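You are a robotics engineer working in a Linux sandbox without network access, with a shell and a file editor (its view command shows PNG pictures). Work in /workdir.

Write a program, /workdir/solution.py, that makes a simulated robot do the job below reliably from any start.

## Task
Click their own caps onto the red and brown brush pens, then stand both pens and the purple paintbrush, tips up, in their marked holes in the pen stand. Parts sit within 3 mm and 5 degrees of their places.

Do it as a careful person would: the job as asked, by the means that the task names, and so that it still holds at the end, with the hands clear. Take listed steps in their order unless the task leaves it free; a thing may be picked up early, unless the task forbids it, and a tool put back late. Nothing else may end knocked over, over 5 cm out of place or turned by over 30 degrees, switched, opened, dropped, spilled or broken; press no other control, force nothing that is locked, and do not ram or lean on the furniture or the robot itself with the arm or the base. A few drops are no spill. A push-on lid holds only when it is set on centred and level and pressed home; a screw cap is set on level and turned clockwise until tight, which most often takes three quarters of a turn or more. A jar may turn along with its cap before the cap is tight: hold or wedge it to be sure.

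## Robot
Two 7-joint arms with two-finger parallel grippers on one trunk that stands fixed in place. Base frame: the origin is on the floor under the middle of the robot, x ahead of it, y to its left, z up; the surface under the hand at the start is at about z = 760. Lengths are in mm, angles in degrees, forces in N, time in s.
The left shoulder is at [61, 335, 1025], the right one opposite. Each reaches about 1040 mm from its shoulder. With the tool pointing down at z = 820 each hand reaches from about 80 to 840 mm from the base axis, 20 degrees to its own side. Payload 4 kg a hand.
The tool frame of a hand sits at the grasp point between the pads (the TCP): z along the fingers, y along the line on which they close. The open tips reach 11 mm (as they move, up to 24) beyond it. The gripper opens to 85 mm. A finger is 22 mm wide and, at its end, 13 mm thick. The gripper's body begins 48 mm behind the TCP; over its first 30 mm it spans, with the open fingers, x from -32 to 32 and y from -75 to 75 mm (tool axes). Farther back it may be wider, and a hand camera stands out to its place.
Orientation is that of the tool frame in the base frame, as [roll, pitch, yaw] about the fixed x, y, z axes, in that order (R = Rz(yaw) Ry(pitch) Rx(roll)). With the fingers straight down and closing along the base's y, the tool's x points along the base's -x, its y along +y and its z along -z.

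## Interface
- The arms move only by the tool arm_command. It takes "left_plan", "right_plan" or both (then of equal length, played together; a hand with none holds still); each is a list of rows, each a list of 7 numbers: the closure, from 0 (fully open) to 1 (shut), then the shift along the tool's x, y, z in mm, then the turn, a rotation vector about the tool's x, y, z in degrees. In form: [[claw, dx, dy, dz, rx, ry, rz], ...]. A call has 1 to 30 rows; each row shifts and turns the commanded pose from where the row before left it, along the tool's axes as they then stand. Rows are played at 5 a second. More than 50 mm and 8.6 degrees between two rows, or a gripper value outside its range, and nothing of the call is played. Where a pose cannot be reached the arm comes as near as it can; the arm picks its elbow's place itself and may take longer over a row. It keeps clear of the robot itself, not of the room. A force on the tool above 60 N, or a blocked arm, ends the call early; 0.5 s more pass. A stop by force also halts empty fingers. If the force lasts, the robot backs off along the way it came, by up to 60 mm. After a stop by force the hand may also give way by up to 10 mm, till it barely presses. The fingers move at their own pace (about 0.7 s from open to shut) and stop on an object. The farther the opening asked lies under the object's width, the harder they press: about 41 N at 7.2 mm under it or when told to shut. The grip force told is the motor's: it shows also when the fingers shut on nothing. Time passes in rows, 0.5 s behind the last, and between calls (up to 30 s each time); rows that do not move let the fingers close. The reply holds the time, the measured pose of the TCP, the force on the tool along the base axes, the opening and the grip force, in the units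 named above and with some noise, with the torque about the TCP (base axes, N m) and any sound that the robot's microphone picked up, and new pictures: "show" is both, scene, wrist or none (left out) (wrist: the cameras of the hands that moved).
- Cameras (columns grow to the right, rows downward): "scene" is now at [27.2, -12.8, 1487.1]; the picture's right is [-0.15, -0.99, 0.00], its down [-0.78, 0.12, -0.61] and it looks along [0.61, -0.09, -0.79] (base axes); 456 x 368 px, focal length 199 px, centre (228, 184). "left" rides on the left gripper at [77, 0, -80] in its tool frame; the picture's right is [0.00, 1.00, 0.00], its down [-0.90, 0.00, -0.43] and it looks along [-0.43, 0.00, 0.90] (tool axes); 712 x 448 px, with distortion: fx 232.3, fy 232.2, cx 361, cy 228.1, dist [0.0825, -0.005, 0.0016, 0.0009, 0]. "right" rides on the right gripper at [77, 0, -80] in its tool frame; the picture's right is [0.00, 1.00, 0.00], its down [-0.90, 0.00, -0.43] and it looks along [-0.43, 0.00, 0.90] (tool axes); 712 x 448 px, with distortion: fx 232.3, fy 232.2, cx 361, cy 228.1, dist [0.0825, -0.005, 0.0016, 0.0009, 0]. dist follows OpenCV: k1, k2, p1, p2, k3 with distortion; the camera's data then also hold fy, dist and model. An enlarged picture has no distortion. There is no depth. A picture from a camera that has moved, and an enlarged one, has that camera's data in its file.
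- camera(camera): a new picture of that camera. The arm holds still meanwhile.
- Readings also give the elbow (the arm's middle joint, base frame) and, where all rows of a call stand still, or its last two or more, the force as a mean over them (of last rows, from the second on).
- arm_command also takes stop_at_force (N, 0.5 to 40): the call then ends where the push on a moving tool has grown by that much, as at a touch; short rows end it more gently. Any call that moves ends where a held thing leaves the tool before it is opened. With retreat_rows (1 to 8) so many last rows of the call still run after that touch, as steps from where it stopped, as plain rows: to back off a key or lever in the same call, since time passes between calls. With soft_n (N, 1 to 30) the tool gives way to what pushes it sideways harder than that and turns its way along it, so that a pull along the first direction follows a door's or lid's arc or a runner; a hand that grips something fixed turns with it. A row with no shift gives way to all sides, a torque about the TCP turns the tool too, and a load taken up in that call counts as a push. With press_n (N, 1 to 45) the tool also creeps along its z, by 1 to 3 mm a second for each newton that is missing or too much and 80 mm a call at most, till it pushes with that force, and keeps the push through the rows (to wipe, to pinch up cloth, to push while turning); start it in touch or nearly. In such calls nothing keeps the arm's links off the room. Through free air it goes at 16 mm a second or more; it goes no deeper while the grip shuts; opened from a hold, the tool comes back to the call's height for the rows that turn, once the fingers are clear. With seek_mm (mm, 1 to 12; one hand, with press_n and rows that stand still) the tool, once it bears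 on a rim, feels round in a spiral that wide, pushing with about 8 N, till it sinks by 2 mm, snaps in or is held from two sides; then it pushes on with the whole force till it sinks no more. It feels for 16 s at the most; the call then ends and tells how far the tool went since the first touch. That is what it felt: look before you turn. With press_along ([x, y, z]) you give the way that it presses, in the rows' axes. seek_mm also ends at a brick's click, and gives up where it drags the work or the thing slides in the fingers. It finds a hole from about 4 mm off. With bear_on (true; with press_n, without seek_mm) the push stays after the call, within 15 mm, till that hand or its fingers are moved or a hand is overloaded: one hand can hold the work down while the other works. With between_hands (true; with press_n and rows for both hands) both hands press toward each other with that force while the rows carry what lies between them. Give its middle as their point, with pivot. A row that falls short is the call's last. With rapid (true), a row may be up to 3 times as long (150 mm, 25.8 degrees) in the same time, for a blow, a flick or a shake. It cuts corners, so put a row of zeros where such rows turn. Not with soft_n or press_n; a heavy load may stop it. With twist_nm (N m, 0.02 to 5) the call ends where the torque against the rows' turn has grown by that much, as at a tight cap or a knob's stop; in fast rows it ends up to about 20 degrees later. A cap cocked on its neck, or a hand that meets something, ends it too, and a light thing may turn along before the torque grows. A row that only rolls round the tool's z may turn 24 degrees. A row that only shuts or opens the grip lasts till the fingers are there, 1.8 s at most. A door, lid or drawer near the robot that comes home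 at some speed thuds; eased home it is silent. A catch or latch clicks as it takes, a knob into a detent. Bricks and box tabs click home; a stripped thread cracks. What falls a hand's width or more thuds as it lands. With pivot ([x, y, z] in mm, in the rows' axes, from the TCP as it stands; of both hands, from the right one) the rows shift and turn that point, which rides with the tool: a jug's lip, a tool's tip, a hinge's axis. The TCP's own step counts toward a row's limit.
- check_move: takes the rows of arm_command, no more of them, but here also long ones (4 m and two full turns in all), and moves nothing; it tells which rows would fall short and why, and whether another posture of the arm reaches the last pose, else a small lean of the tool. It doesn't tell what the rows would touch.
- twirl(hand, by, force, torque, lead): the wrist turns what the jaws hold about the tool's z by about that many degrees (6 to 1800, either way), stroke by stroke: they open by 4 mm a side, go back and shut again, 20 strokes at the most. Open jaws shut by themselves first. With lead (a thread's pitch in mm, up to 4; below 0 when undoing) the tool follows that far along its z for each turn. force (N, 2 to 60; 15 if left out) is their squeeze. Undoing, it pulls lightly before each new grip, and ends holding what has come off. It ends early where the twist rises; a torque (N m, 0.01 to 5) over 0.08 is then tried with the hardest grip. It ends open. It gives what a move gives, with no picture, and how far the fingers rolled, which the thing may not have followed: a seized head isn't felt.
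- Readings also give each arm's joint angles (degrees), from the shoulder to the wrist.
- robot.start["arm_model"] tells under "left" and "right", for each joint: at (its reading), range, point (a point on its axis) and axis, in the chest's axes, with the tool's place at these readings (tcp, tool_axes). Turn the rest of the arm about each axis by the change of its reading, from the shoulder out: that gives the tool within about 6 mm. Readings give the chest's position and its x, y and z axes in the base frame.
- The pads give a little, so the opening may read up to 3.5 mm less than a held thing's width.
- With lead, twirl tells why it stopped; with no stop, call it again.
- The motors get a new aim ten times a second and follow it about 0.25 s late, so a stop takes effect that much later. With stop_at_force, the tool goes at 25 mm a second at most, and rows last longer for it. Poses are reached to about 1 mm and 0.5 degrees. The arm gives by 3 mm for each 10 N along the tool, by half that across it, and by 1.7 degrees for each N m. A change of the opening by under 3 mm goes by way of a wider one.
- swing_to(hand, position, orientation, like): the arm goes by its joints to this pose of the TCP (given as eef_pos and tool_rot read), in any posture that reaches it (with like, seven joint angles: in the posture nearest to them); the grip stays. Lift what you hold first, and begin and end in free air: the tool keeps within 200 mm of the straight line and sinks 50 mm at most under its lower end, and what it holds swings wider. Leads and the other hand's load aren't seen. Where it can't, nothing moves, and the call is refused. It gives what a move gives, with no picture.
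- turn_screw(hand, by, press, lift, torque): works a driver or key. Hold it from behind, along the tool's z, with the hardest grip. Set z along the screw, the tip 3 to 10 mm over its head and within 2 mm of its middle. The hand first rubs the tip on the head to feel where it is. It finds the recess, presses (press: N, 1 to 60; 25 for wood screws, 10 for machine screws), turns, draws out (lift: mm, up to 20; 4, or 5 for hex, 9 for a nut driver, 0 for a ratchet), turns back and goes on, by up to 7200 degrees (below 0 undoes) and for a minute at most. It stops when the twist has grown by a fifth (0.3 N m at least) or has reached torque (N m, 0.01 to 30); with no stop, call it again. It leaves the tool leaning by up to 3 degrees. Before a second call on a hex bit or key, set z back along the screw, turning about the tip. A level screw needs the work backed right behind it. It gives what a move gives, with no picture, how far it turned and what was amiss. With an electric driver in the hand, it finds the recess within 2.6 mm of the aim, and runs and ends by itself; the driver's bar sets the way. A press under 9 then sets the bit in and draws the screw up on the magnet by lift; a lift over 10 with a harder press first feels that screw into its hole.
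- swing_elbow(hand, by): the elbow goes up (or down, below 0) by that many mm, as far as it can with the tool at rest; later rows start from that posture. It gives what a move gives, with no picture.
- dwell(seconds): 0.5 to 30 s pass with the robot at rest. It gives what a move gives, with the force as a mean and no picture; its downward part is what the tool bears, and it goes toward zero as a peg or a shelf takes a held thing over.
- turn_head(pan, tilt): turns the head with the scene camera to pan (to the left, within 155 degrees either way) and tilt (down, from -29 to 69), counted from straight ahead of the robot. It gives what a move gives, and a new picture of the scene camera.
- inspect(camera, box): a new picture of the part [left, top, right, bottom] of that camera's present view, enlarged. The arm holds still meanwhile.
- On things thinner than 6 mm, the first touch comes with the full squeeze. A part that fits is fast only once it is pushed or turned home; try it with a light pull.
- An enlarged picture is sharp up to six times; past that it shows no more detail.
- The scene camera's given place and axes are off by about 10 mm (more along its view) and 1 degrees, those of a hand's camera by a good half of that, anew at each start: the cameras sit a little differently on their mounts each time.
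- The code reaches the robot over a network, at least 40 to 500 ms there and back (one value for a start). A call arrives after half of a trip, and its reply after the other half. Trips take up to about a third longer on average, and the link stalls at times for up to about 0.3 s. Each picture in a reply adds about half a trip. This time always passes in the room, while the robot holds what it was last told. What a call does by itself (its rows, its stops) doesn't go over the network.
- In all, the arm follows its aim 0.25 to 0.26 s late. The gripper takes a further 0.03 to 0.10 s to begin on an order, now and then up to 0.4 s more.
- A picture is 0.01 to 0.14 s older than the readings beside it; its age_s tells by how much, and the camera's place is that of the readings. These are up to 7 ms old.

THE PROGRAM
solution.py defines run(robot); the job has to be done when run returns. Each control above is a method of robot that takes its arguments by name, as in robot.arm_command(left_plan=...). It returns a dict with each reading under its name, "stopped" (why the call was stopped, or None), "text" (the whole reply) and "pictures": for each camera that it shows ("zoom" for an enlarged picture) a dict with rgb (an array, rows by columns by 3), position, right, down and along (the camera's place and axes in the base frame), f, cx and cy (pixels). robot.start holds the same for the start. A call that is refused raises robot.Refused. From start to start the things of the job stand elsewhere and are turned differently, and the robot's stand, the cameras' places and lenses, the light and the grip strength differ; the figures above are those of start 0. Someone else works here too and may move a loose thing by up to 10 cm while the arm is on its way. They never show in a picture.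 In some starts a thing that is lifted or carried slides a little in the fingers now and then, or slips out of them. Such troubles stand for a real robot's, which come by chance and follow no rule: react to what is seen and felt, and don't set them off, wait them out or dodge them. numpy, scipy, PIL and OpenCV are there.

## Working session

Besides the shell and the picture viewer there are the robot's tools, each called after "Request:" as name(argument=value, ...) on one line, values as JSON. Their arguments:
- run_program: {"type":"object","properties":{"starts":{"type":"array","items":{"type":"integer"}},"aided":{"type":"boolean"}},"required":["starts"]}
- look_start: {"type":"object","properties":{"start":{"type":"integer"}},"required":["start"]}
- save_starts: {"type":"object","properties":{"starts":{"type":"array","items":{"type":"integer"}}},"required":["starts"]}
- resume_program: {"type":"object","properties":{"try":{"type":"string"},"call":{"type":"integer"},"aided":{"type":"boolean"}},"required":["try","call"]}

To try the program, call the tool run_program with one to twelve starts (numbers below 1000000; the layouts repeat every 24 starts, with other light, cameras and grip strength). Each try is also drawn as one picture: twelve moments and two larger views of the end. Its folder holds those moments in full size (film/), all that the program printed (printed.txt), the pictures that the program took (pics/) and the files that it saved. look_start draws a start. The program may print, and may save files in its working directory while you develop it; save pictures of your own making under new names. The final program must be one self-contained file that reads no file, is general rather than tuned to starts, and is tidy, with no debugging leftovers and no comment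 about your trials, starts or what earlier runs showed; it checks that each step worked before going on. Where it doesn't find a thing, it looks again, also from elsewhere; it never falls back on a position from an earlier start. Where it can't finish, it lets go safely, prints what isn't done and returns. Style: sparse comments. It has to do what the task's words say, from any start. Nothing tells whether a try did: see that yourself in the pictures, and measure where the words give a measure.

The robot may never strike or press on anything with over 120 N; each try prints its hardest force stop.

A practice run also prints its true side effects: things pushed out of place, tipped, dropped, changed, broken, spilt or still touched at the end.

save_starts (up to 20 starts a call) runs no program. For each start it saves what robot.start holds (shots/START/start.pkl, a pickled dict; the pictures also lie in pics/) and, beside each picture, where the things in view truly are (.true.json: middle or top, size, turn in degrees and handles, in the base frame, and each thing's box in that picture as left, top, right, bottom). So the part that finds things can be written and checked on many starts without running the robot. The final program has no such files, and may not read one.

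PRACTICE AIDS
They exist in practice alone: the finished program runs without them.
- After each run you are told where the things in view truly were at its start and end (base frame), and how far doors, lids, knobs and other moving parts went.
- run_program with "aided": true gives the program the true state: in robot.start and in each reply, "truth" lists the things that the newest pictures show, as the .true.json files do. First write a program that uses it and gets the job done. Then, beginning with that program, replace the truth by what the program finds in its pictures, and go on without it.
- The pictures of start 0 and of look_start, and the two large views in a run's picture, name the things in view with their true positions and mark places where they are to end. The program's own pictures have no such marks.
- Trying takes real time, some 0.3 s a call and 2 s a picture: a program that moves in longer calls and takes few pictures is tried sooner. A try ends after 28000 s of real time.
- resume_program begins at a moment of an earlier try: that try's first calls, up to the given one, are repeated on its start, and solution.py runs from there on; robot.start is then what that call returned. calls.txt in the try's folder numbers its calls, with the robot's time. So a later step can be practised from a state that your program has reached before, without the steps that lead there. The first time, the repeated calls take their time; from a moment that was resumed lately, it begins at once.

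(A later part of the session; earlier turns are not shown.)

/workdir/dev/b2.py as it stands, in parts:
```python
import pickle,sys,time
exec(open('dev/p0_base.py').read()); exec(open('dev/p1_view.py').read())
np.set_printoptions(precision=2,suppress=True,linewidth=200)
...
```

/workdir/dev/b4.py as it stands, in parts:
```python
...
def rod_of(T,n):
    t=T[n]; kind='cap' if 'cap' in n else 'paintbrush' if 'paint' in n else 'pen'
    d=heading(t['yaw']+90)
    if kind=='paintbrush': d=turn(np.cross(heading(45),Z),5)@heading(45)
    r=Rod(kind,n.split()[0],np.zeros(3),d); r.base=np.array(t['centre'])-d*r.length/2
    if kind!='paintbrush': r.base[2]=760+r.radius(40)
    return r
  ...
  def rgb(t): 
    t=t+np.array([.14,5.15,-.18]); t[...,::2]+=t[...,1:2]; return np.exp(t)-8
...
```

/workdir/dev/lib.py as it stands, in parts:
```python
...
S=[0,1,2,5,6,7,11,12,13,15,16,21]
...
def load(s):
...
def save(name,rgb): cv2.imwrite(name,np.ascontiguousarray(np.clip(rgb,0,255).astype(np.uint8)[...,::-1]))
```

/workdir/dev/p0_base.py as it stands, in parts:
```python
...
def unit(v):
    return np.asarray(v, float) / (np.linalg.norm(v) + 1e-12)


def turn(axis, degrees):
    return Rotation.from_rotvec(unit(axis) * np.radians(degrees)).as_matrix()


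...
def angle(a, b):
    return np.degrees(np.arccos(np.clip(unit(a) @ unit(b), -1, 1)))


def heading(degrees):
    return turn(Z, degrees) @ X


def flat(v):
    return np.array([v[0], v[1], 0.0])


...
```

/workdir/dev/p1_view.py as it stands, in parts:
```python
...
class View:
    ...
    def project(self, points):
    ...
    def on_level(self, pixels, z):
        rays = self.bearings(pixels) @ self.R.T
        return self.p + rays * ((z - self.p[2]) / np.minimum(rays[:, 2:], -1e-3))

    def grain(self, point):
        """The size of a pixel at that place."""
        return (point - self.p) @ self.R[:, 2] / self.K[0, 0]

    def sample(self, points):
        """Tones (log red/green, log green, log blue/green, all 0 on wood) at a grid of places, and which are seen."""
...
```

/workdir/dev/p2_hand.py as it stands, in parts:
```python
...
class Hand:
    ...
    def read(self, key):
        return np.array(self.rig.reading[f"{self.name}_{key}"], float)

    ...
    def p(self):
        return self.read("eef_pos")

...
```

View /workdir/m.png

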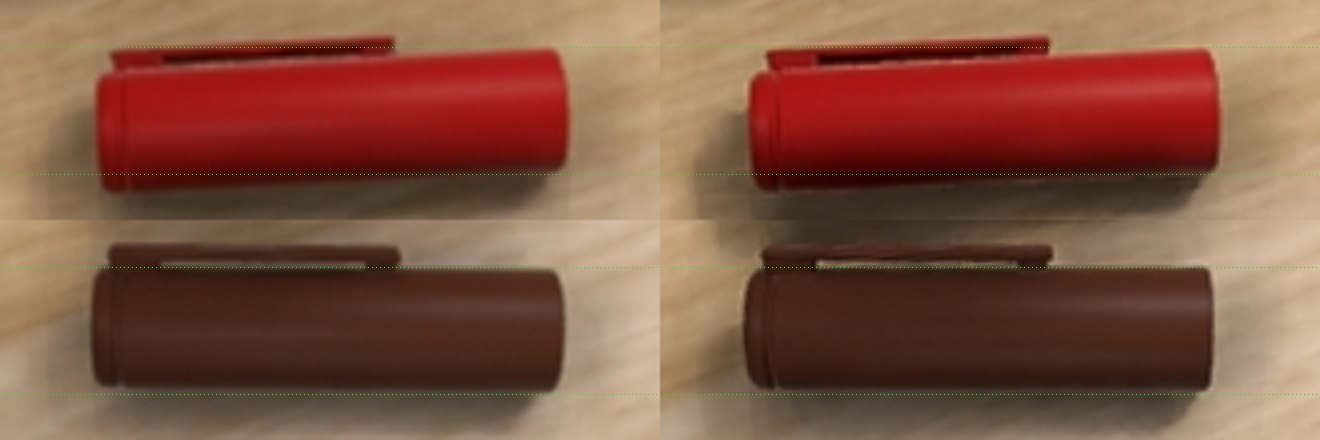

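View /workdir/m2.png

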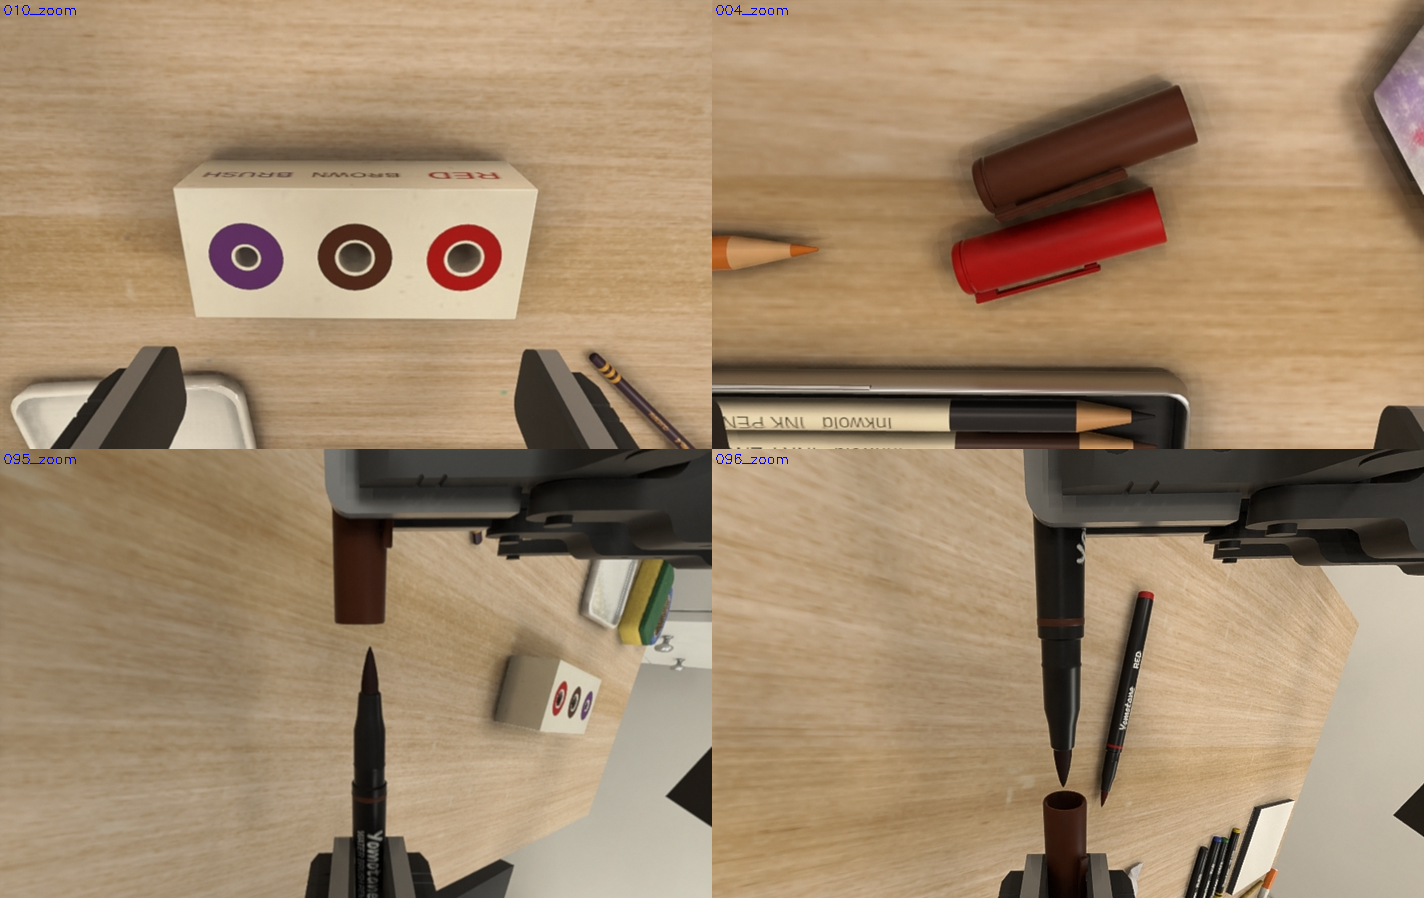

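```bash
cd /workdir && cat > dev/p3_find.py <<'EOF'


# ---------------------------------------------------------------- pens, caps and brush

OUTLINES = {
    "pen": ([0, 3, 35, 94.3, 94.4, 110, 115, 120.7, 131.5], [4.4, 4.55, 5.1, 5.1, 4.3, 4.3, 3.2, 2.7, 0.3]),
    "cap": ([0, 1.5, 46], [5.4, 6.0, 6.0]),
    "capped pen": ([0, 3, 35, 94.3, 94.4, 140.4], [4.4, 4.55, 5.1, 5.1, 6.0, 6.0]),
    "paintbrush": ([0, 50, 90, 105, 138.5, 172, 180, 187], [2.8, 3.3, 3.65, 3.65, 2.5, 2.1, 2.0, 0.3]),
}
BODIES = {"pen": (2, 118), "cap": (2, 45), "capped pen": (2, 138), "paintbrush": (2, 138)}
SHOULDER = 94.3
PLASTIC = {"red": (1.45, -1.7, 0.14), "brown": (0.37, -1.35, -0.08), "purple": (0.11, -1.2, 0.3)}
NIB = {"red": (0.66, -1.75, 0.13), "brown": (0.16, -1.68, 0.1)}
BLACK, PRINT, GOLD = (-0.1, -1.5, 0.16), (-0.11, -0.9, 0.15), (0.25, -0.3, -0.45)
COPPER, HAIR, DESK = (0.21, -0.7, -0.25), (0.17, -1.1, -0.15), (0, -0.15, 0)


@dataclasses.dataclass
class Rod:
    """A long thing. Stations count in mm from its butt, or from a cap's closed end."""
    kind: str
    colour: str
    base: np.ndarray = None
    along: np.ndarray = None
    match: float = 0.0

    @property
    def length(self):
        return OUTLINES[self.kind][0][-1]

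    @property
    def middle(self):
        return self.at(self.length / 2)

    @property
    def bands(self):
        """Tones along the rod, each with the station where it ends."""
        own = PLASTIC[self.colour]
        if self.kind == "cap":
            return [(46, own)]
        if self.kind == "paintbrush":
            rings = [band for s in (6.5, 11.5, 16.5) for band in ((s, own), (s + 3, GOLD))]
            return rings + [(138.5, own), (172, COPPER), (184, HAIR)]
        barrel = [(3, own), (25, BLACK), (80, PRINT), (90, BLACK), (91.7, own)]
        if self.kind == "pen":
            return barrel + [(120.7, BLACK), (130, NIB[self.colour])]
        return barrel + [(SHOULDER, BLACK), (140.4, own)]

    def at(self, stations):
        return self.base + np.multiply.outer(stations, self.along)

    def radius(self, stations):
        return np.interp(stations, *OUTLINES[self.kind])

    def but(self, **changes):
        return dataclasses.replace(self, **changes)

    def reversed(self):
        return self.but(base=self.at(self.length), along=-self.along)

    def __str__(self):
        return f"{self.colour} {self.kind}"


def ink(tones):
    """0 on wood; about 1.5 and more on black and on coloured plastic."""
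    return 2 * np.maximum(tones[..., 0], 0) - tones[..., 1]


def sight(view, rod, span, reach):
    """Follows the rod's two edges in a view.

    Gives the direction across it, its offsets that way at the span's ends, and the edges' mean strength.
    """
    stations = np.linspace(*span, min(int(span[1] - span[0]), 60))
    across = unit(np.cross(rod.along, rod.middle - view.p))
    step = 0.2 if reach < 5 else 0.4
    lateral = np.arange(-reach - 9, reach + 9.01, step)
    tones, seen = view.sample(rod.at(stations)[:, None] + lateral[:, None] * across)
    blur = max(0.4, step, 0.5 * view.grain(rod.middle))
    gain = np.hypot(blur, 1.2 * view.grain(rod.middle)) / step
    slope = ndimage.gaussian_filter1d(np.exp(-0.5 * ink(tones)), blur / step, axis=1, order=1)
    slope = np.tanh(slope * gain / 0.15) * ndimage.minimum_filter1d(seen, 5, axis=1)
    rows, share, radii = np.arange(len(stations)), np.linspace(0, 1, len(stations)), rod.radius(stations)
    best = np.zeros(2)
    for width, pitch in ((reach, 2 * step), (0.5, 0.0625)):
        trials = np.arange(-width, width + 1e-6, pitch)
        first, last = np.meshgrid(best[0] + trials, best[1] + trials)
        centres = first[..., None] * (1 - share) + last[..., None] * share - lateral[0]
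        grid = np.broadcast_to(rows, centres.shape)
        a, b = (side * ndimage.map_coordinates(slope, [grid, (centres + side * radii) / step], order=1)
                for side in (-1, 1))
        scores = ((a + b) / 4 + np.minimum(a, b) / 2).mean(-1)
        best = np.array([first.flat[scores.argmax()], last.flat[scores.argmax()]])
    return across, best, scores.max()


def align(rod, views, reach, span=None):
    """Moves the rod sideways onto its edges in the views; with one view it keeps its height."""
    span = np.array(span or BODIES[rod.kind], float)
    up = unit(Z - rod.along[2] * rod.along)
    for width in (reach, 1.6):
        across, offsets, strengths = map(np.array, zip(*(sight(view, rod, span, width) for view in views)))
        holds = [rod.along, up] if len(views) == 1 else [rod.along]
        moves = np.linalg.lstsq(np.vstack([across, holds]), np.vstack([offsets, np.zeros((len(holds), 2))]),
                                rcond=0.1)[0]
        first, last = rod.at(span) + moves.T
        along = unit(last - first)
        rod = rod.but(base=first - span[0] * along, along=along)
    return rod.but(match=strengths.min())


def slide(rod, view, reach):
    """Moves the rod lengthwise onto its colour bands in a view; also gives the mm of it that don't match."""
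    step, margin = 0.5, 8
    stations = np.arange(-margin - reach, rod.length + margin + reach + 0.01, step)
    radii = rod.radius(stations)[:, None]
    to_eye = view.p - rod.at(stations)
    ahead = to_eye @ rod.along
    out = to_eye[0] - ahead[0] * rod.along
    facing = unit(out)
    lateral = np.array([-0.3, 0, 0.3])[:, None, None] * np.cross(rod.along, facing)
    tones, seen = view.sample(rod.at(stations) + radii * (0.95 * facing + lateral))
    tones, seen = tones.mean(0), seen.all(0)

    model = stations[int(reach / step):len(stations) - int(reach / step)]
    ends, colours = map(np.array, zip(*rod.bands))
    slant = np.interp([0, rod.length], stations, ahead) / np.linalg.norm(out)
    start = 2 * rod.radius(0) * min(slant[0], 0)
    ends = np.array([start, *ends[:-1], ends[-1] + 2 * rod.radius(rod.length) * max(slant[1], 0)])
    expected = np.vstack([DESK, colours, DESK])[np.searchsorted(ends, model)]
    leeway = np.column_stack([0.16 + 0.3 * np.maximum(expected[:, 0], 0), np.full(len(model), 0.7),
                              np.full(len(model), 0.3)])
    leeway[(expected == PRINT).all(1), 1] = 1.6
    leeway[(expected == DESK).all(1)] = (0.5, 0.8, 1.0)
    expected, leeway = (ndimage.gaussian_filter1d(a, (0.3 + view.grain(rod.middle)) / step, axis=0)
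                        for a in (expected, leeway))
    windows = np.lib.stride_tricks.sliding_window_view
    misses = (((windows(tones, len(model), axis=0) - expected.T) / leeway.T) ** 2).sum(1)
    misses = np.where(windows(seen, len(model)), 1 - np.exp(-misses), 0.3).sum(1) * step
    shifts = np.arange(len(misses)) * step - reach
    best = np.argmin(misses + 0.02 * abs(shifts))
    return rod.but(base=rod.at(shifts[best])), misses[best]


def trace(rod, views, reach, span=None, play=None):
    """Fits the rod to the views, sideways and lengthwise; `match` tells how well it fits."""
    rod = align(rod, views, reach, span)
    rod, miss = min((slide(rod, view, play or 2 * reach) for view in views), key=lambda fit: fit[1])
    rod = align(rod, views, 1.6, span)
    return rod.but(match=min(rod.match / 0.5, 1) * (1 - miss / (rod.length + 16)))


def ground(centre, half, pitch, z):
    steps = np.arange(-half, half + 0.01, pitch)
    return np.stack([*np.meshgrid(centre[0] + steps, centre[1] + steps), np.full((len(steps),) * 2, z)], -1)


def search(view, rod, level, count=8):
    """Likely places of a rod of this kind lying anywhere near the camera, best first."""
    pitch, (first, last) = 1.5, BODIES[rod.kind]
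    radius = rod.radius(rod.length / 2)
    grid = ground(view.p, 1.3 * (view.p[2] - level), pitch, level + radius)
    tones, seen = view.sample(grid)
    body = np.array(PLASTIC[rod.colour] if rod.kind in ("cap", "paintbrush") else BLACK)
    off_hue = np.hypot(np.maximum(0.6 * body[0] - tones[..., 0], 0) if body[0] > 0.3 else
                       np.maximum(tones[..., 0] - 0.3, 0), np.maximum(0.4 * body[2] - tones[..., 2], 0))
    if rod.kind == "capped pen":
        off_hue[:] = 0
    likeness = (np.clip(ink(tones) - 0.25, 0, 0.8) * np.exp(-(off_hue / 0.15) ** 2) * seen).astype(np.float32)
    size, half = len(grid), int(round(radius / pitch))
    ridge = np.array([-1, -1, 0] + [4 / (2 * half - 1)] * (2 * half - 1) + [0, -1, -1]) / 4
    bar = np.ones(int((last - first) / pitch) | 1)
    bar = np.concatenate([[-0.04] * 5, bar / len(bar), [-0.04] * 5])
    best, headings = np.zeros((size, size), np.float32), np.zeros((size, size))
    for degrees in range(0, 180, 3):
        spin = cv2.getRotationMatrix2D(((size - 1) / 2,) * 2, degrees, 1)
        score = cv2.sepFilter2D(cv2.warpAffine(likeness, spin, (size, size)), -1, bar, ridge)
        score = cv2.warpAffine(score, spin, (size, size), flags=cv2.INTER_LINEAR | cv2.WARP_INVERSE_MAP)
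        headings[score > best] = degrees
        best = np.maximum(best, score)
    found = []
    for _ in range(count):
        i = np.unravel_index(best.argmax(), best.shape)
        if best[i] < 0.15:
            break
        along = heading(headings[i])
        offsets = grid - grid[i]
        best[(abs(offsets @ along) < 0.4 * last) & (abs(offsets @ np.cross(Z, along)) < radius + 3)] = 0
        found.append(max((trace(rod.but(base=grid[i] - way * (first + last) / 2, along=way), [view], 4, play=24)
                          for way in (along, -along)), key=lambda fit: fit.match))
    return sorted(found, key=lambda fit: -fit.match)
EOF
cat > dev/b6.py <<'EOF'
exec(open('dev/b4.py').read().split("if __name__")[0])
names=['red brush pen','brown brush pen','round paintbrush','red pen cap','brown pen cap']
def err(f,r):
    d=f.middle-r.middle; return abs(d@np.cross(Z,r.along)),d@r.along,angle(flat(f.along),flat(r.along))
if __name__=='__main__':
  rows={n:[] for n in names}
  for s in S[:int(sys.argv[1])]:
    T,V,m=load(s); t0=time.time()
    vs=[v for t,h,v in V if t=='cal' and h=='left']
    for n in names:
        r=rod_of(T,n); good=[];bad=[]
        for k,v in enumerate(vs):
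            for f in search(v,Rod(r.kind,r.colour),760):
                e=err(f,r); ok=e[0]<6 and abs(e[1])<10 and (e[2]<10 or r.kind=='cap' and e[2]>170)
                (good if ok else bad).append((round(float(f.match),2),k,f.middle[:2].round(),round(e[2])))
        good.sort(key=lambda a:-a[0]); bad.sort(key=lambda a:-a[0])
        print(s,n[:12].ljust(12),'good',[(a,b) for a,b,*_ in good[:5]],'bad',[(a,b,(c-r.middle[:2]).round().astype(int).tolist(),d) for a,b,c,d in bad[:2]])
    print(time.time()-t0)
EOF
python3 dev/b6.py 4
```

```text
0 red brush pe good [(0.77, 2)] bad [(0.81, 6, [0, -28], 0), (0.8, 1, [71, 303], 68)]
0 brown brush  good [(0.86, 6), (0.33, 5), (0.19, 3)] bad [(0.82, 6, [80, 242], 65), (0.81, 1, [73, 333], 68)]Traceback (most recent call last):
  File "/workdir/dev/b6.py", line 13, in <module>
    for f in search(v,Rod(r.kind,r.colour),760):
             ~~~~~~^^^^^^^^^^^^^^^^^^^^^^^^^^^^
  File "p3_find.py", line 166, in search
KeyError: 'round'
```

```bash
cd /workdir && sed -i "s/r=Rod(kind,n.split()\[0\],/r=Rod(kind,n.split()[0].replace('round','purple'),/" dev/b4.py && cat > dev/b7.py <<'EOF'
exec(open('dev/b6.py').read().split("if __name__")[0])
T,V,m=load(0)
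vs=[v for t,h,v in V if t=='cal' and h=='left']
ims=[]
for v in vs[:6]:
    im=np.ascontiguousarray(v.rgb.copy())
    for n,c in zip(names,[(255,0,0),None,(255,0,255),(0,255,255),(0,255,0)]):
        if c is None: continue
        r=rod_of(T,n)
        for f in search(v,Rod(r.kind,r.colour),760)[:4]:
            a,b=v.project(f.at(np.array([0,f.length]))).astype(int)
            cv2.line(im,tuple(a),tuple(b),c,1); cv2.circle(im,tuple(a),2,c)
            e=align(f,[v],1.6).match; mi=slide(f,v,2)[1]
            cv2.putText(im,f'{e:.2f} {mi:.0f}',tuple(a),0,.35,c,1)
    ims.append(im)
save('m.png',np.vstack([np.hstack(ims[i:i+2]) for i in(0,2,4)]))
EOF
python3 dev/b7.py
```

```text
Traceback (most recent call last):
  File "/workdir/dev/b7.py", line 1, in <module>
    exec(open('dev/b6.py').read().split("if __name__")[0])
    ~~~~^^^^^^^^^^^^^^^^^^^^^^^^^^^^^^^^^^^^^^^^^^^^^^^^^^
  File "<string>", line 1
    exec(open('dev/b4.py').read().split("
                                        ^
SyntaxError: unterminated string literal (detected at line 1)
```

View /workdir/m.png

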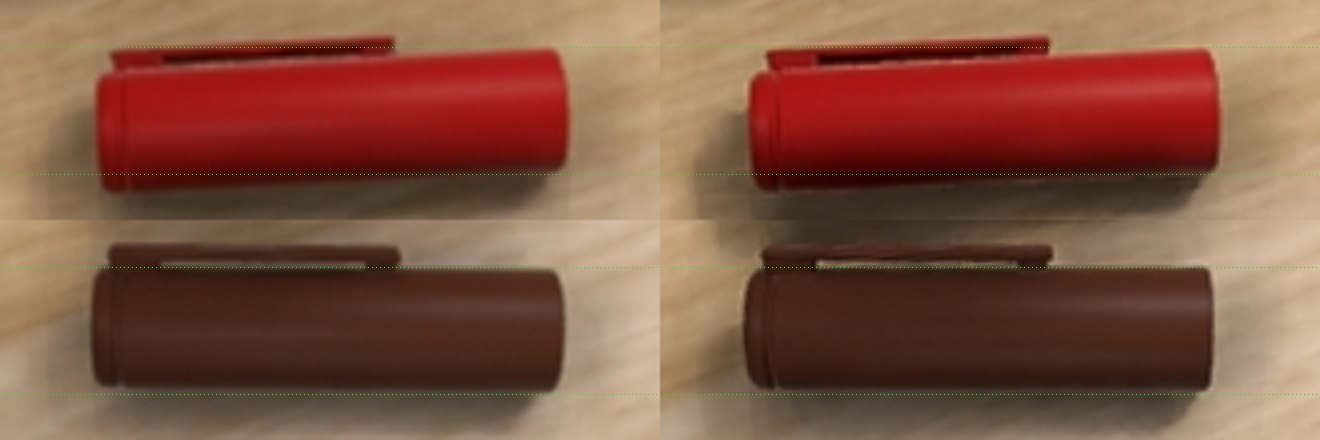

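```bash
cd /workdir && cat >> dev/lib.py <<'EOF'
names=['red brush pen','brown brush pen','round paintbrush','red pen cap','brown pen cap']
def rod_of(T,n):
    t=T[n]; kind='cap' if 'cap' in n else 'paintbrush' if 'paint' in n else 'pen'
    d=heading(t['yaw']+90)
    if kind=='paintbrush': d=turn(np.cross(heading(t['yaw']+117),Z),5)@heading(t['yaw']+117)
    r=Rod(kind,n.split()[0].replace('round','purple'),np.zeros(3),d); r.base=np.array(t['centre'])-d*r.length/2
    if kind!='paintbrush': r.base[2]=760+r.radius(40)
    return r
def err(f,r):
    d=f.middle-r.middle; return abs(d@np.cross(Z,r.along)),d@r.along,angle(flat(f.along),flat(r.along))
EOF
sed -i "1s/.*/exec(open('dev\/lib.py').read())/" dev/b7.py dev/b6.py; python3 dev/b7.py
```

```text
(no output)
```

View /workdir/m.png

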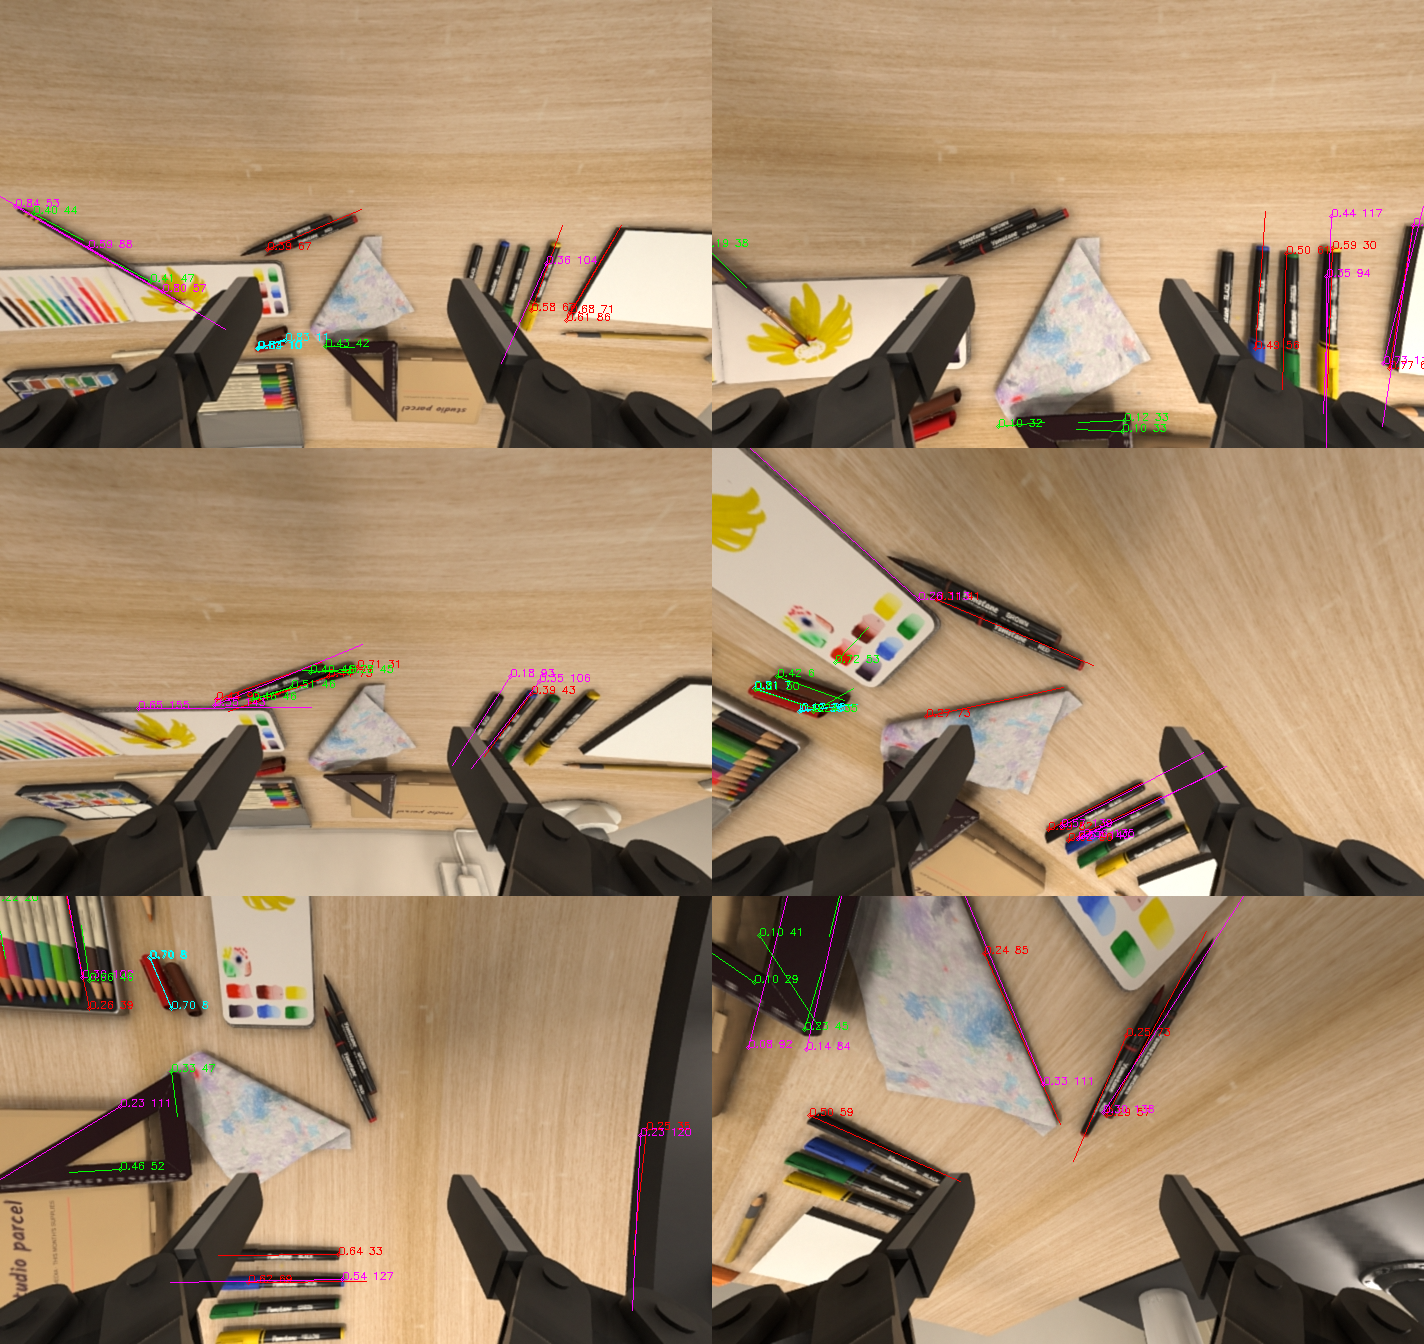

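```bash
cd /workdir && python3 - <<'EOF'
s=open('dev/p0_base.py').read()
s=s.replace("return Rotation.from_rotvec(unit(axis) * np.radians(degrees)).as_matrix()","return cv2.Rodrigues(unit(axis) * np.radians(degrees))[0]")
open('dev/p0_base.py','w').write(s)
s=open('dev/p3_find.py').read()
s=s.replace("1 - np.exp(-misses), 0.3)","1 - np.exp(-misses ** 2), 0.3)")
s=s.replace("min(rod.match / 0.5, 1) * (1 - miss / (rod.length + 16)))","min(rod.match / 0.45, 1) * np.exp(-miss / (15 + rod.length / 5)))")
a=s.index("def search(")
s=s[:a]+'''def search(view, rod, level, count=8):
    """Likely places of a rod of this kind lying anywhere in the view, best first."""
    pitch, (first, last) = 1.5, BODIES[rod.kind]
    radius = rod.radius(rod.length / 2)
    centre = view.on_level(np.array(view.rgb.shape[1::-1]) / 2, level)[0]
    grid = ground(centre, min(400 * view.grain(centre), 360), pitch, level + radius)
    tones, seen = view.sample(grid)
    red, blue = tones[..., 0], tones[..., 2]
    own = PLASTIC[rod.colour]
    off_hue = {"cap": np.maximum(0.6 * own[0] - red, red - 1.5 * own[0]), "pen": red - 0.2, "capped pen": 0 * red,
               "paintbrush": np.maximum(abs(red - own[0]) - 0.15, 0.1 - blue)}[rod.kind]
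    likeness = np.clip(ink(tones) - 0.3, 0, 0.6) / 0.6 * np.exp(-(np.maximum(off_hue, 0) / 0.15) ** 2) * seen
    likeness = cv2.morphologyEx(likeness.astype(np.float32), cv2.MORPH_CLOSE, np.ones((3, 3)))
    size, half = len(grid), int(round(radius / pitch))
    bar = np.ones(int((last - first) / pitch) | 1)
    bar = np.concatenate([[-0.04] * 5, bar / len(bar), [-0.04] * 5])
    best, headings = np.zeros((size, size), np.float32), np.zeros((size, size))
    for degrees in range(0, 180, 3):
        spin = cv2.getRotationMatrix2D(((size - 1) / 2,) * 2, degrees, 1)
        streaks = cv2.sepFilter2D(cv2.warpAffine(likeness, spin, (size, size)), -1, bar, np.ones(1))
        flanks = [np.maximum(np.roll(streaks, side * (half + 2), 0), 0) for side in (-1, 1)]
        score = cv2.blur(streaks, (1, 2 * half - 1)) - 0.7 * np.minimum(*flanks) - 0.3 * np.maximum(*flanks)
        score = cv2.warpAffine(score, spin, (size, size), flags=cv2.INTER_LINEAR | cv2.WARP_INVERSE_MAP)
        headings[score > best] = degrees
        best = np.maximum(best, score)
    found = []
    for _ in range(count):
        i = np.unravel_index(best.argmax(), best.shape)
        if best[i] < 0.25:
            break
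        along = heading(headings[i])
        offsets = grid - grid[i]
        best[(abs(offsets @ along) < 0.6 * last) & (abs(offsets @ np.cross(Z, along)) < radius + 1.5)] = 0
        found.append(max((trace(rod.but(base=grid[i] - way * (first + last) / 2, along=way), [view], 6, play=30)
                          for way in (along, -along)), key=lambda fit: fit.match))
    return sorted(found, key=lambda fit: -fit.match)
'''
open('dev/p3_find.py','w').write(s)
EOF
cat > dev/b6.py <<'EOF'
exec(open('dev/lib.py').read())
from multiprocessing import Pool
cv2.setNumThreads(1)
tags=sys.argv[1].split(',')
def one(s):
    T,V,m=load(s); t0=time.time(); out=[]
    vs=[v for t,h,v in V if h=='left' and (t in tags or 'hover' in tags and t in names)]
    if 'cal' in tags: vs=vs[:1]+vs[4:5]
    for n in names:
        r=rod_of(T,n); good=[];bad=[]
        for k,v in enumerate(vs):
            for f in search(v,Rod(r.kind,r.colour),760):
                e=err(f,r); ok=e[0]<5 and abs(e[1])<8 and (e[2]<10 or r.kind=='cap' and e[2]>170)
                (good if ok else bad).append((round(float(f.match),2),int(np.linalg.norm(f.middle-r.middle))))
        good.sort(key=lambda a:-a[0]); bad.sort(key=lambda a:-a[0])
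        out.append(f"{good[0][0] if good else 0:.2f}/{bad[0][0] if bad else 0:.2f}@{bad[0][1] if bad else 0:<4}")
    return f'{s:2} '+' '.join(out)+f' {time.time()-t0:.0f}s'
with Pool(2) as p: print('\n'.join(p.map(one,S)))
EOF
export OMP_NUM_THREADS=1 OPENBLAS_NUM_THREADS=1; python3 dev/b6.py hover; python3 dev/b6.py tile; python3 dev/b6.py cal
```

```text
 0 0.68/0.61@28   0.61/0.54@30   0.34/0.19@20   0.93/0.18@128  0.97/0.14@282  8s
 1 0.76/0.61@52   0.66/0.62@54   0.32/0.08@50   0.87/0.10@220  0.97/0.22@276  9s
 2 0.75/0.63@27   0.79/0.60@25   0.34/0.15@42   0.94/0.11@132  0.99/0.22@270  11s
 5 0.73/0.66@40   0.71/0.59@42   0.35/0.10@43   0.96/0.13@191  0.98/0.10@75   10s
 6 0.60/0.56@52   0.60/0.49@53   0.34/0.13@17   0.93/0.16@127  0.97/0.21@257  8s
 7 0.75/0.66@51   0.71/0.58@49   0.35/0.13@6    0.93/0.11@64   0.98/0.21@255  11s
11 0.78/0.62@53   0.67/0.59@53   0.37/0.08@220  0.95/0.14@131  0.99/0.21@253  8s
12 0.75/0.68@53   0.73/0.60@52   0.32/0.08@120  0.93/0.14@199  0.99/0.23@256  9s
13 0.73/0.64@52   0.70/0.59@52   0.35/0.07@120  0.90/0.12@216  0.98/0.17@253  11s
15 0.64/0.59@52   0.63/0.52@53   0.35/0.11@381  0.93/0.13@214  0.98/0.21@252  9s
16 0.73/0.64@51   0.69/0.58@53   0.35/0.09@220  0.93/0.21@128  0.97/0.13@63   10s
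21 0.73/0.60@52   0.65/0.58@52   0.33/0.16@45   0.90/0.12@130  0.98/0.10@241  8s
 0 0.74/0.57@305  0.36/0.62@290  0.32/0.14@413  0.95/0.14@241  0.99/0.14@132  18s
 1 0.73/0.54@51   0.70/0.57@54   0.31/0.09@504  0.65/0.18@52   0.83/0.10@68   17s
 2 0.65/0.50@301  0.32/0.60@25   0.37/0.12@400  0.93/0.74@9    1.00/0.73@9    17s
 5 0.75/0.42@36   0.43/0.58@42   0.38/0.15@570  0.95/0.24@10   0.99/0.15@28   18s
 6 0.63/0.49@51   0.65/0.48@54   0.00/0.20@75   0.85/0.19@313  0.94/0.11@166  20s
 7 0.75/0.59@52   0.80/0.58@278  0.37/0.18@388  0.96/0.13@84   0.98/0.17@137  23s
11 0.79/0.58@53   0.78/0.60@52   0.36/0.07@404  0.55/0.14@85   0.98/0.10@72   23s
12 0.64/0.50@302  0.20/0.59@52   0.40/0.07@571  0.94/0.72@9    0.99/0.28@8    23s
13 0.77/0.66@53   0.86/0.60@52   0.37/0.19@398  0.89/0.13@86   0.96/0.16@172  23s
15 0.69/0.61@53   0.87/0.65@275  0.28/0.11@237  0.65/0.14@85   0.62/0.12@197  24s
16 0.69/0.56@51   0.74/0.55@55   0.34/0.10@573  0.94/0.12@84   0.98/0.11@69   19s
21 0.74/0.61@52   0.80/0.59@273  0.33/0.16@398  0.83/0.14@85   0.98/0.19@148  20s
 0 0.00/0.56@225  0.00/0.65@253  0.00/0.46@12   0.79/0.21@130  0.94/0.19@149  16s
 1 0.63/0.47@52   0.53/0.52@54   0.00/0.32@28   0.88/0.23@3    0.96/0.23@192  17s
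 2 0.00/0.49@359  0.00/0.71@385  0.00/0.57@9    0.84/0.37@17   0.95/0.21@181  17s
 5 0.62/0.61@40   0.82/0.71@403  0.00/0.56@12   0.84/0.41@4    0.96/0.18@21   16s
 6 0.60/0.52@51   0.63/0.60@274  0.28/0.09@283  0.85/0.15@128  0.59/0.21@136  21s
 7 0.68/0.62@51   0.91/0.70@410  0.00/0.51@11   0.86/0.14@193  0.93/0.14@117  19s
11 0.00/0.61@53   0.90/0.69@276  0.28/0.32@12   0.94/0.14@84   0.97/0.16@169  18s
12 0.61/0.58@360  0.64/0.79@412  0.00/0.54@10   0.87/0.37@3    0.97/0.19@146  20s
13 0.64/0.61@269  0.80/0.69@253  0.00/0.38@9    0.82/0.37@2    0.91/0.15@215  19s
15 0.65/0.51@52   0.61/0.59@275  0.31/0.09@435  0.91/0.18@22   0.99/0.15@152  19s
16 0.64/0.58@51   0.84/0.80@414  0.00/0.12@363  0.89/0.15@20   0.93/0.19@10   20s
21 0.57/0.53@51   0.72/0.64@413  0.00/0.44@9    0.82/0.13@85   0.91/0.13@66   21s
```

```bash
cd /workdir && cat > dev/b8.py <<'EOF'
exec(open('dev/lib.py').read())
src=open('dev/p3_find.py').read().replace("    return rod.but(base=rod.at(shifts[best])), misses[best]","    DBG[:]=[model,tones[best:best+len(model)],expected,leeway,seen[best:best+len(model)],misses[best]]\n    return rod.but(base=rod.at(shifts[best])), misses[best]")
DBG=[]; exec(src)
ims=[]
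for s,n,tag in [(7,'red brush pen','red brush pen'),(7,'brown brush pen','tile'),(7,'round paintbrush','round paintbrush'),(13,'round paintbrush','tile')]:
    T,V,m=load(s); r=rod_of(T,n)
    f=max((trace(r,[v],6) for t,h,v in V if t==tag and h=='left'),key=lambda f:f.match)
    v=max((v for t,h,v in V if t==tag and h=='left'),key=lambda v:trace(r,[v],6).match)
    f=trace(r,[v],6); mo,to,ex,le,se,mi=DBG
    im=np.full((260,1500,3),255,np.uint8)
    for c,col in enumerate([(255,0,0),(0,160,0),(0,0,255)]):
        for a,th in((to,2),(ex,1)):
            cv2.polylines(im,[np.column_stack([(mo+10)*7,110-a[:,c]*70]).astype(np.int32)],False,col,th)
    cost=1-np.exp(-(((to-ex)/le)**2).sum(1)**2)
    cv2.polylines(im,[np.column_stack([(mo+10)*7,258-np.where(se,cost,.3)*30]).astype(np.int32)],False,(0,0,0),1)
    for x in range(0,200,10): cv2.putText(im,str(x),((x+10)*7,12),0,.35,(0,0,0))
    cv2.putText(im,f'{n} {tag} miss {mi:.1f} edge {align(f,[v],1.6).match:.2f}',(300,30),0,.5,(0,0,0)); ims.append(im)
save('m.png',np.vstack(ims))
EOF
python3 dev/b8.py
```

```text
(no output)
```

View /workdir/m.png

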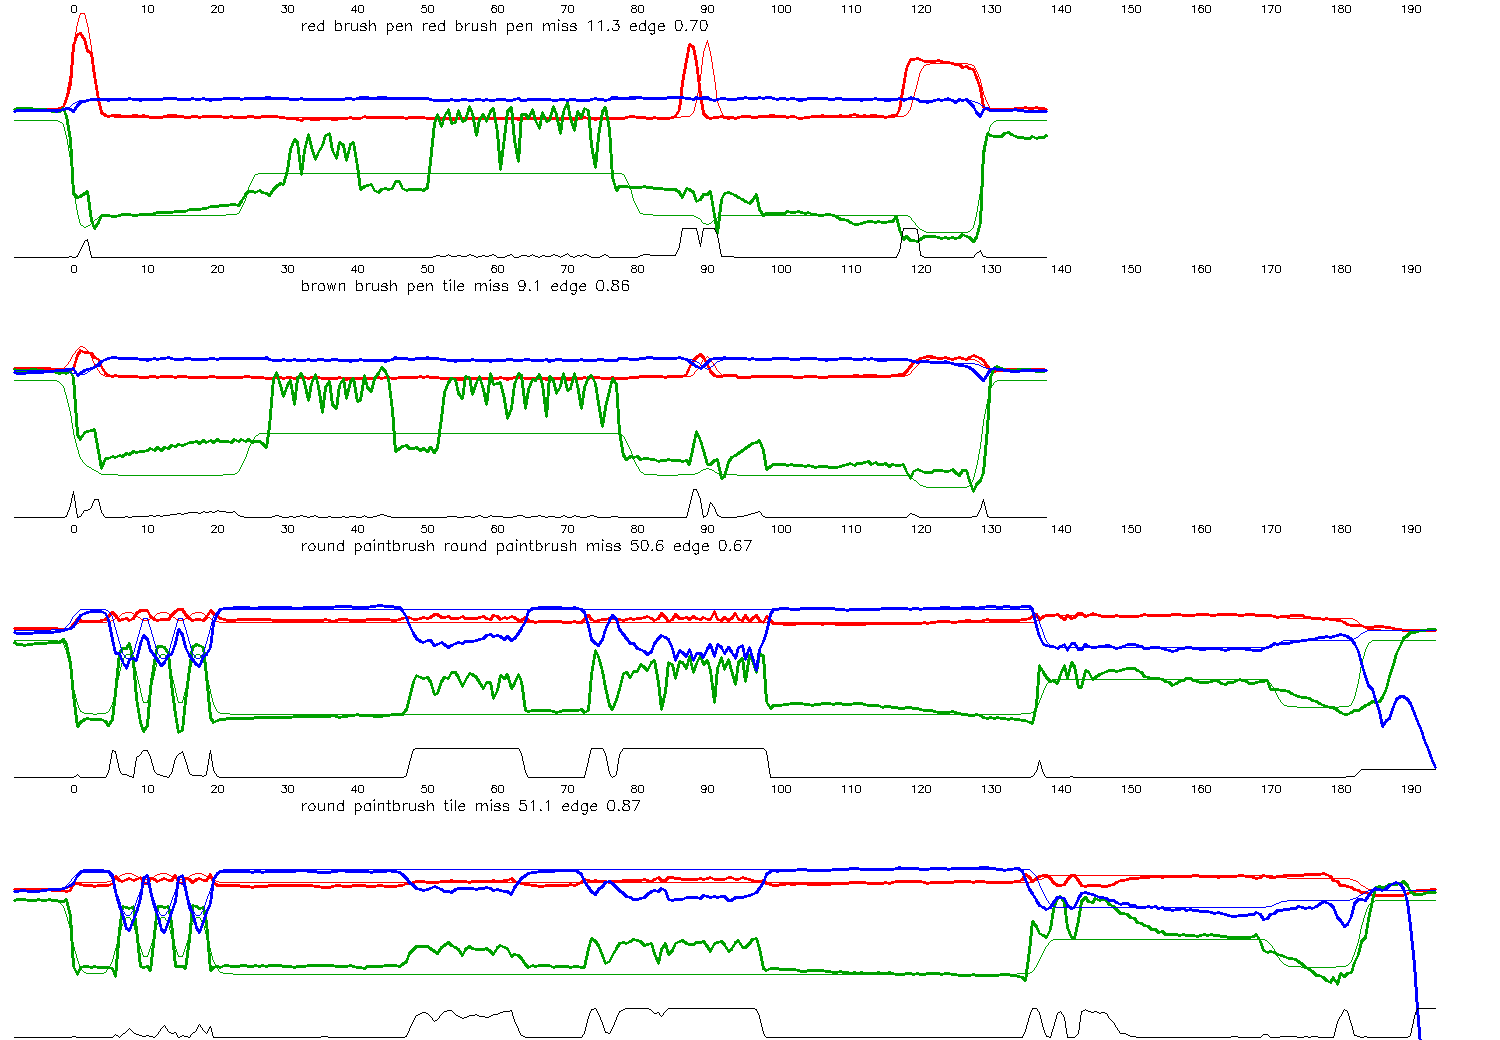

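```bash
cd /workdir && python3 - <<'EOF'
s=open('dev/p3_find.py').read()
a=s.index("OUTLINES = {"); b=s.index("@dataclasses.dataclass")
s=s[:a]+'''SHOULDER = 93.3
OUTLINES = {
    "pen": ([0, 3, 35, SHOULDER, 93.4, 109, 114, 119.5, 131], [4.4, 4.55, 5.1, 5.1, 4.3, 4.3, 3.2, 2.7, 0.3]),
    "cap": ([0, 1.5, 46], [5.4, 6.0, 6.0]),
    "capped pen": ([0, 3, 35, SHOULDER, 93.4, 139.4], [4.4, 4.55, 5.1, 5.1, 6.0, 6.0]),
    "paintbrush": ([0, 50, 90, 105, 137.5, 171, 180, 187], [2.8, 3.3, 3.65, 3.65, 2.5, 2.1, 2.0, 0.3]),
}
BODIES = {"pen": (2, 118), "cap": (2, 45), "capped pen": (2, 138), "paintbrush": (2, 137)}

# A finish is three tones followed by the leeway of each.
PLASTIC = {"red": (1.4, -1.55, 0.14, 0.6, 0.8, 0.3), "brown": (0.35, -1.2, -0.07, 0.24, 0.8, 0.25),
           "purple": (0.11, -1.2, 0.3, 0.18, 0.7, 0.25)}
NIB = {"red": (0.66, -1.7, 0.13, 0.33, 0.8, 0.3), "brown": (0.17, -1.6, 0.1, 0.19, 0.8, 0.3)}
BLACK, WHITE_PRINT = (-0.1, -1.3, 0.16, 0.17, 0.9, 0.25), (-0.11, -0.8, 0.15, 0.17, 1.8, 0.25)
GOLD, GOLD_PRINT = (0.22, -0.3, -0.4, 0.25, 0.8, 0.45), (0.15, -0.8, 0, 0.2, 1.2, 0.7)
COPPER, HAIR = (0.2, -0.5, -0.25, 0.2, 1.0, 0.35), (0.15, -1.0, -0.15, 0.25, 1.0, 0.5)
DESK = (0, -0.15, 0, 0.5, 0.9, 2.0)


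'''+s[b:]
s=s.replace('"""Tones along the rod, each with the station where it ends."""','"""Finishes along the rod, each with the station where it ends."""')
s=s.replace("for s in (6.5, 11.5, 16.5) for band in ((s, own), (s + 3, GOLD))]","for s in (6.2, 11.2, 16.2) for band in ((s, own), (s + 3.2, GOLD))]")
s=s.replace("[(138.5, own), (172, COPPER), (184, HAIR)]","[(46, own), (101, GOLD_PRINT), (137.5, own), (171, COPPER), (185, HAIR)]")
s=s.replace("[(3, own), (25, BLACK), (80, PRINT), (90, BLACK), (91.7, own)]","[(3, own), (24, BLACK), (80, WHITE_PRINT), (88.5, BLACK), (90.2, own)]")
s=s.replace("[(120.7, BLACK), (130, NIB[self.colour])]","[(119.2, BLACK), (130, NIB[self.colour])]").replace("(140.4, own)","(139.4, own)")
a=s.index("    expected = np.vstack([DESK"); b=s.index("    windows = np.lib")
s=s[:a]+'''    finish = np.vstack([DESK, finishes, DESK])[np.searchsorted(ends, model)]
    finish = ndimage.gaussian_filter1d(finish, (0.2 + 0.8 * view.grain(rod.middle)) / step, axis=0)
    expected, leeway = finish[:, :3], finish[:, 3:] + 1.5 * abs(np.gradient(finish[:, :3], axis=0))
'''+s[b:]
s=s.replace("ends, colours = map","ends, finishes = map").replace("np.exp(-miss / (15 + rod.length / 5))","np.exp(-miss / (15 + rod.length / 10))")
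open('dev/p3_find.py','w').write(s)
EOF
export OMP_NUM_THREADS=1 OPENBLAS_NUM_THREADS=1; python3 dev/b6.py hover > /tmp/a; python3 dev/b6.py tile > /tmp/b; paste /tmp/a /tmp/b | tr -s ' '
```

```text
 0 0.80/0.58@29 0.63/0.51@31 0.58/0.12@25 0.97/0.15@128 0.98/0.12@282 11s	 0 0.87/0.50@305 0.36/0.53@29 0.53/0.09@422 0.95/0.09@77 0.98/0.10@132 18s
 1 0.85/0.57@52 0.63/0.54@54 0.55/0.08@119 0.80/0.07@221 0.89/0.17@276 13s	 1 0.77/0.48@52 0.72/0.49@55 0.74/0.10@251 0.59/0.14@52 0.78/0.07@68 18s
 2 0.85/0.60@28 0.84/0.53@25 0.63/0.06@119 0.94/0.12@126 0.98/0.17@270 12s	 2 0.66/0.45@225 0.31/0.50@24 0.83/0.06@401 0.93/0.69@10 1.00/0.69@9 19s
 5 0.90/0.65@41 0.73/0.56@42 0.62/0.08@119 0.99/0.09@67 0.99/0.07@201 13s	 5 0.78/0.40@228 0.33/0.53@42 0.85/0.07@268 0.96/0.12@9 0.99/0.13@28 16s
 6 0.80/0.57@52 0.62/0.50@53 0.60/0.08@17 0.95/0.15@87 0.98/0.15@257 13s	 6 0.82/0.56@52 0.90/0.50@54 0.45/0.04@235 0.87/0.16@313 0.97/0.09@199 22s
 7 0.89/0.64@52 0.71/0.52@50 0.64/0.06@228 0.93/0.08@64 0.99/0.16@255 15s	 7 0.89/0.61@52 0.96/0.53@51 0.79/0.09@398 0.92/0.11@6 0.98/0.10@71 17s
11 0.94/0.57@53 0.64/0.53@52 0.65/0.07@76 0.96/0.09@99 0.99/0.16@254 14s	11 0.94/0.57@53 0.88/0.53@52 0.77/0.05@246 0.50/0.10@86 0.99/0.07@72 20s
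12 0.85/0.64@53 0.72/0.54@53 0.60/0.08@120 0.91/0.10@199 0.98/0.17@255 14s	12 0.64/0.43@226 0.17/0.47@53 0.86/0.05@270 0.94/0.66@9 0.96/0.25@8 23s
13 0.85/0.60@53 0.66/0.52@52 0.62/0.05@227 0.91/0.07@70 0.98/0.14@253 13s	13 0.91/0.63@54 0.95/0.52@53 0.73/0.12@398 0.85/0.09@86 0.96/0.14@171 20s
15 0.82/0.59@54 0.66/0.52@53 0.65/0.10@119 0.93/0.12@127 0.99/0.16@264 13s	15 0.86/0.57@54 0.97/0.58@276 0.70/0.06@408 0.61/0.09@86 0.61/0.11@199 20s
16 0.89/0.61@53 0.69/0.52@54 0.63/0.08@189 0.97/0.22@128 0.99/0.10@241 12s	16 0.82/0.59@52 0.93/0.51@54 0.77/0.04@333 0.98/0.08@84 0.99/0.08@70 23s
21 0.84/0.55@53 0.61/0.52@53 0.58/0.09@119 0.86/0.08@67 0.97/0.09@241 12s	21 0.86/0.58@53 0.89/0.50@53 0.61/0.10@398 0.72/0.09@86 0.96/0.16@147 19s
```

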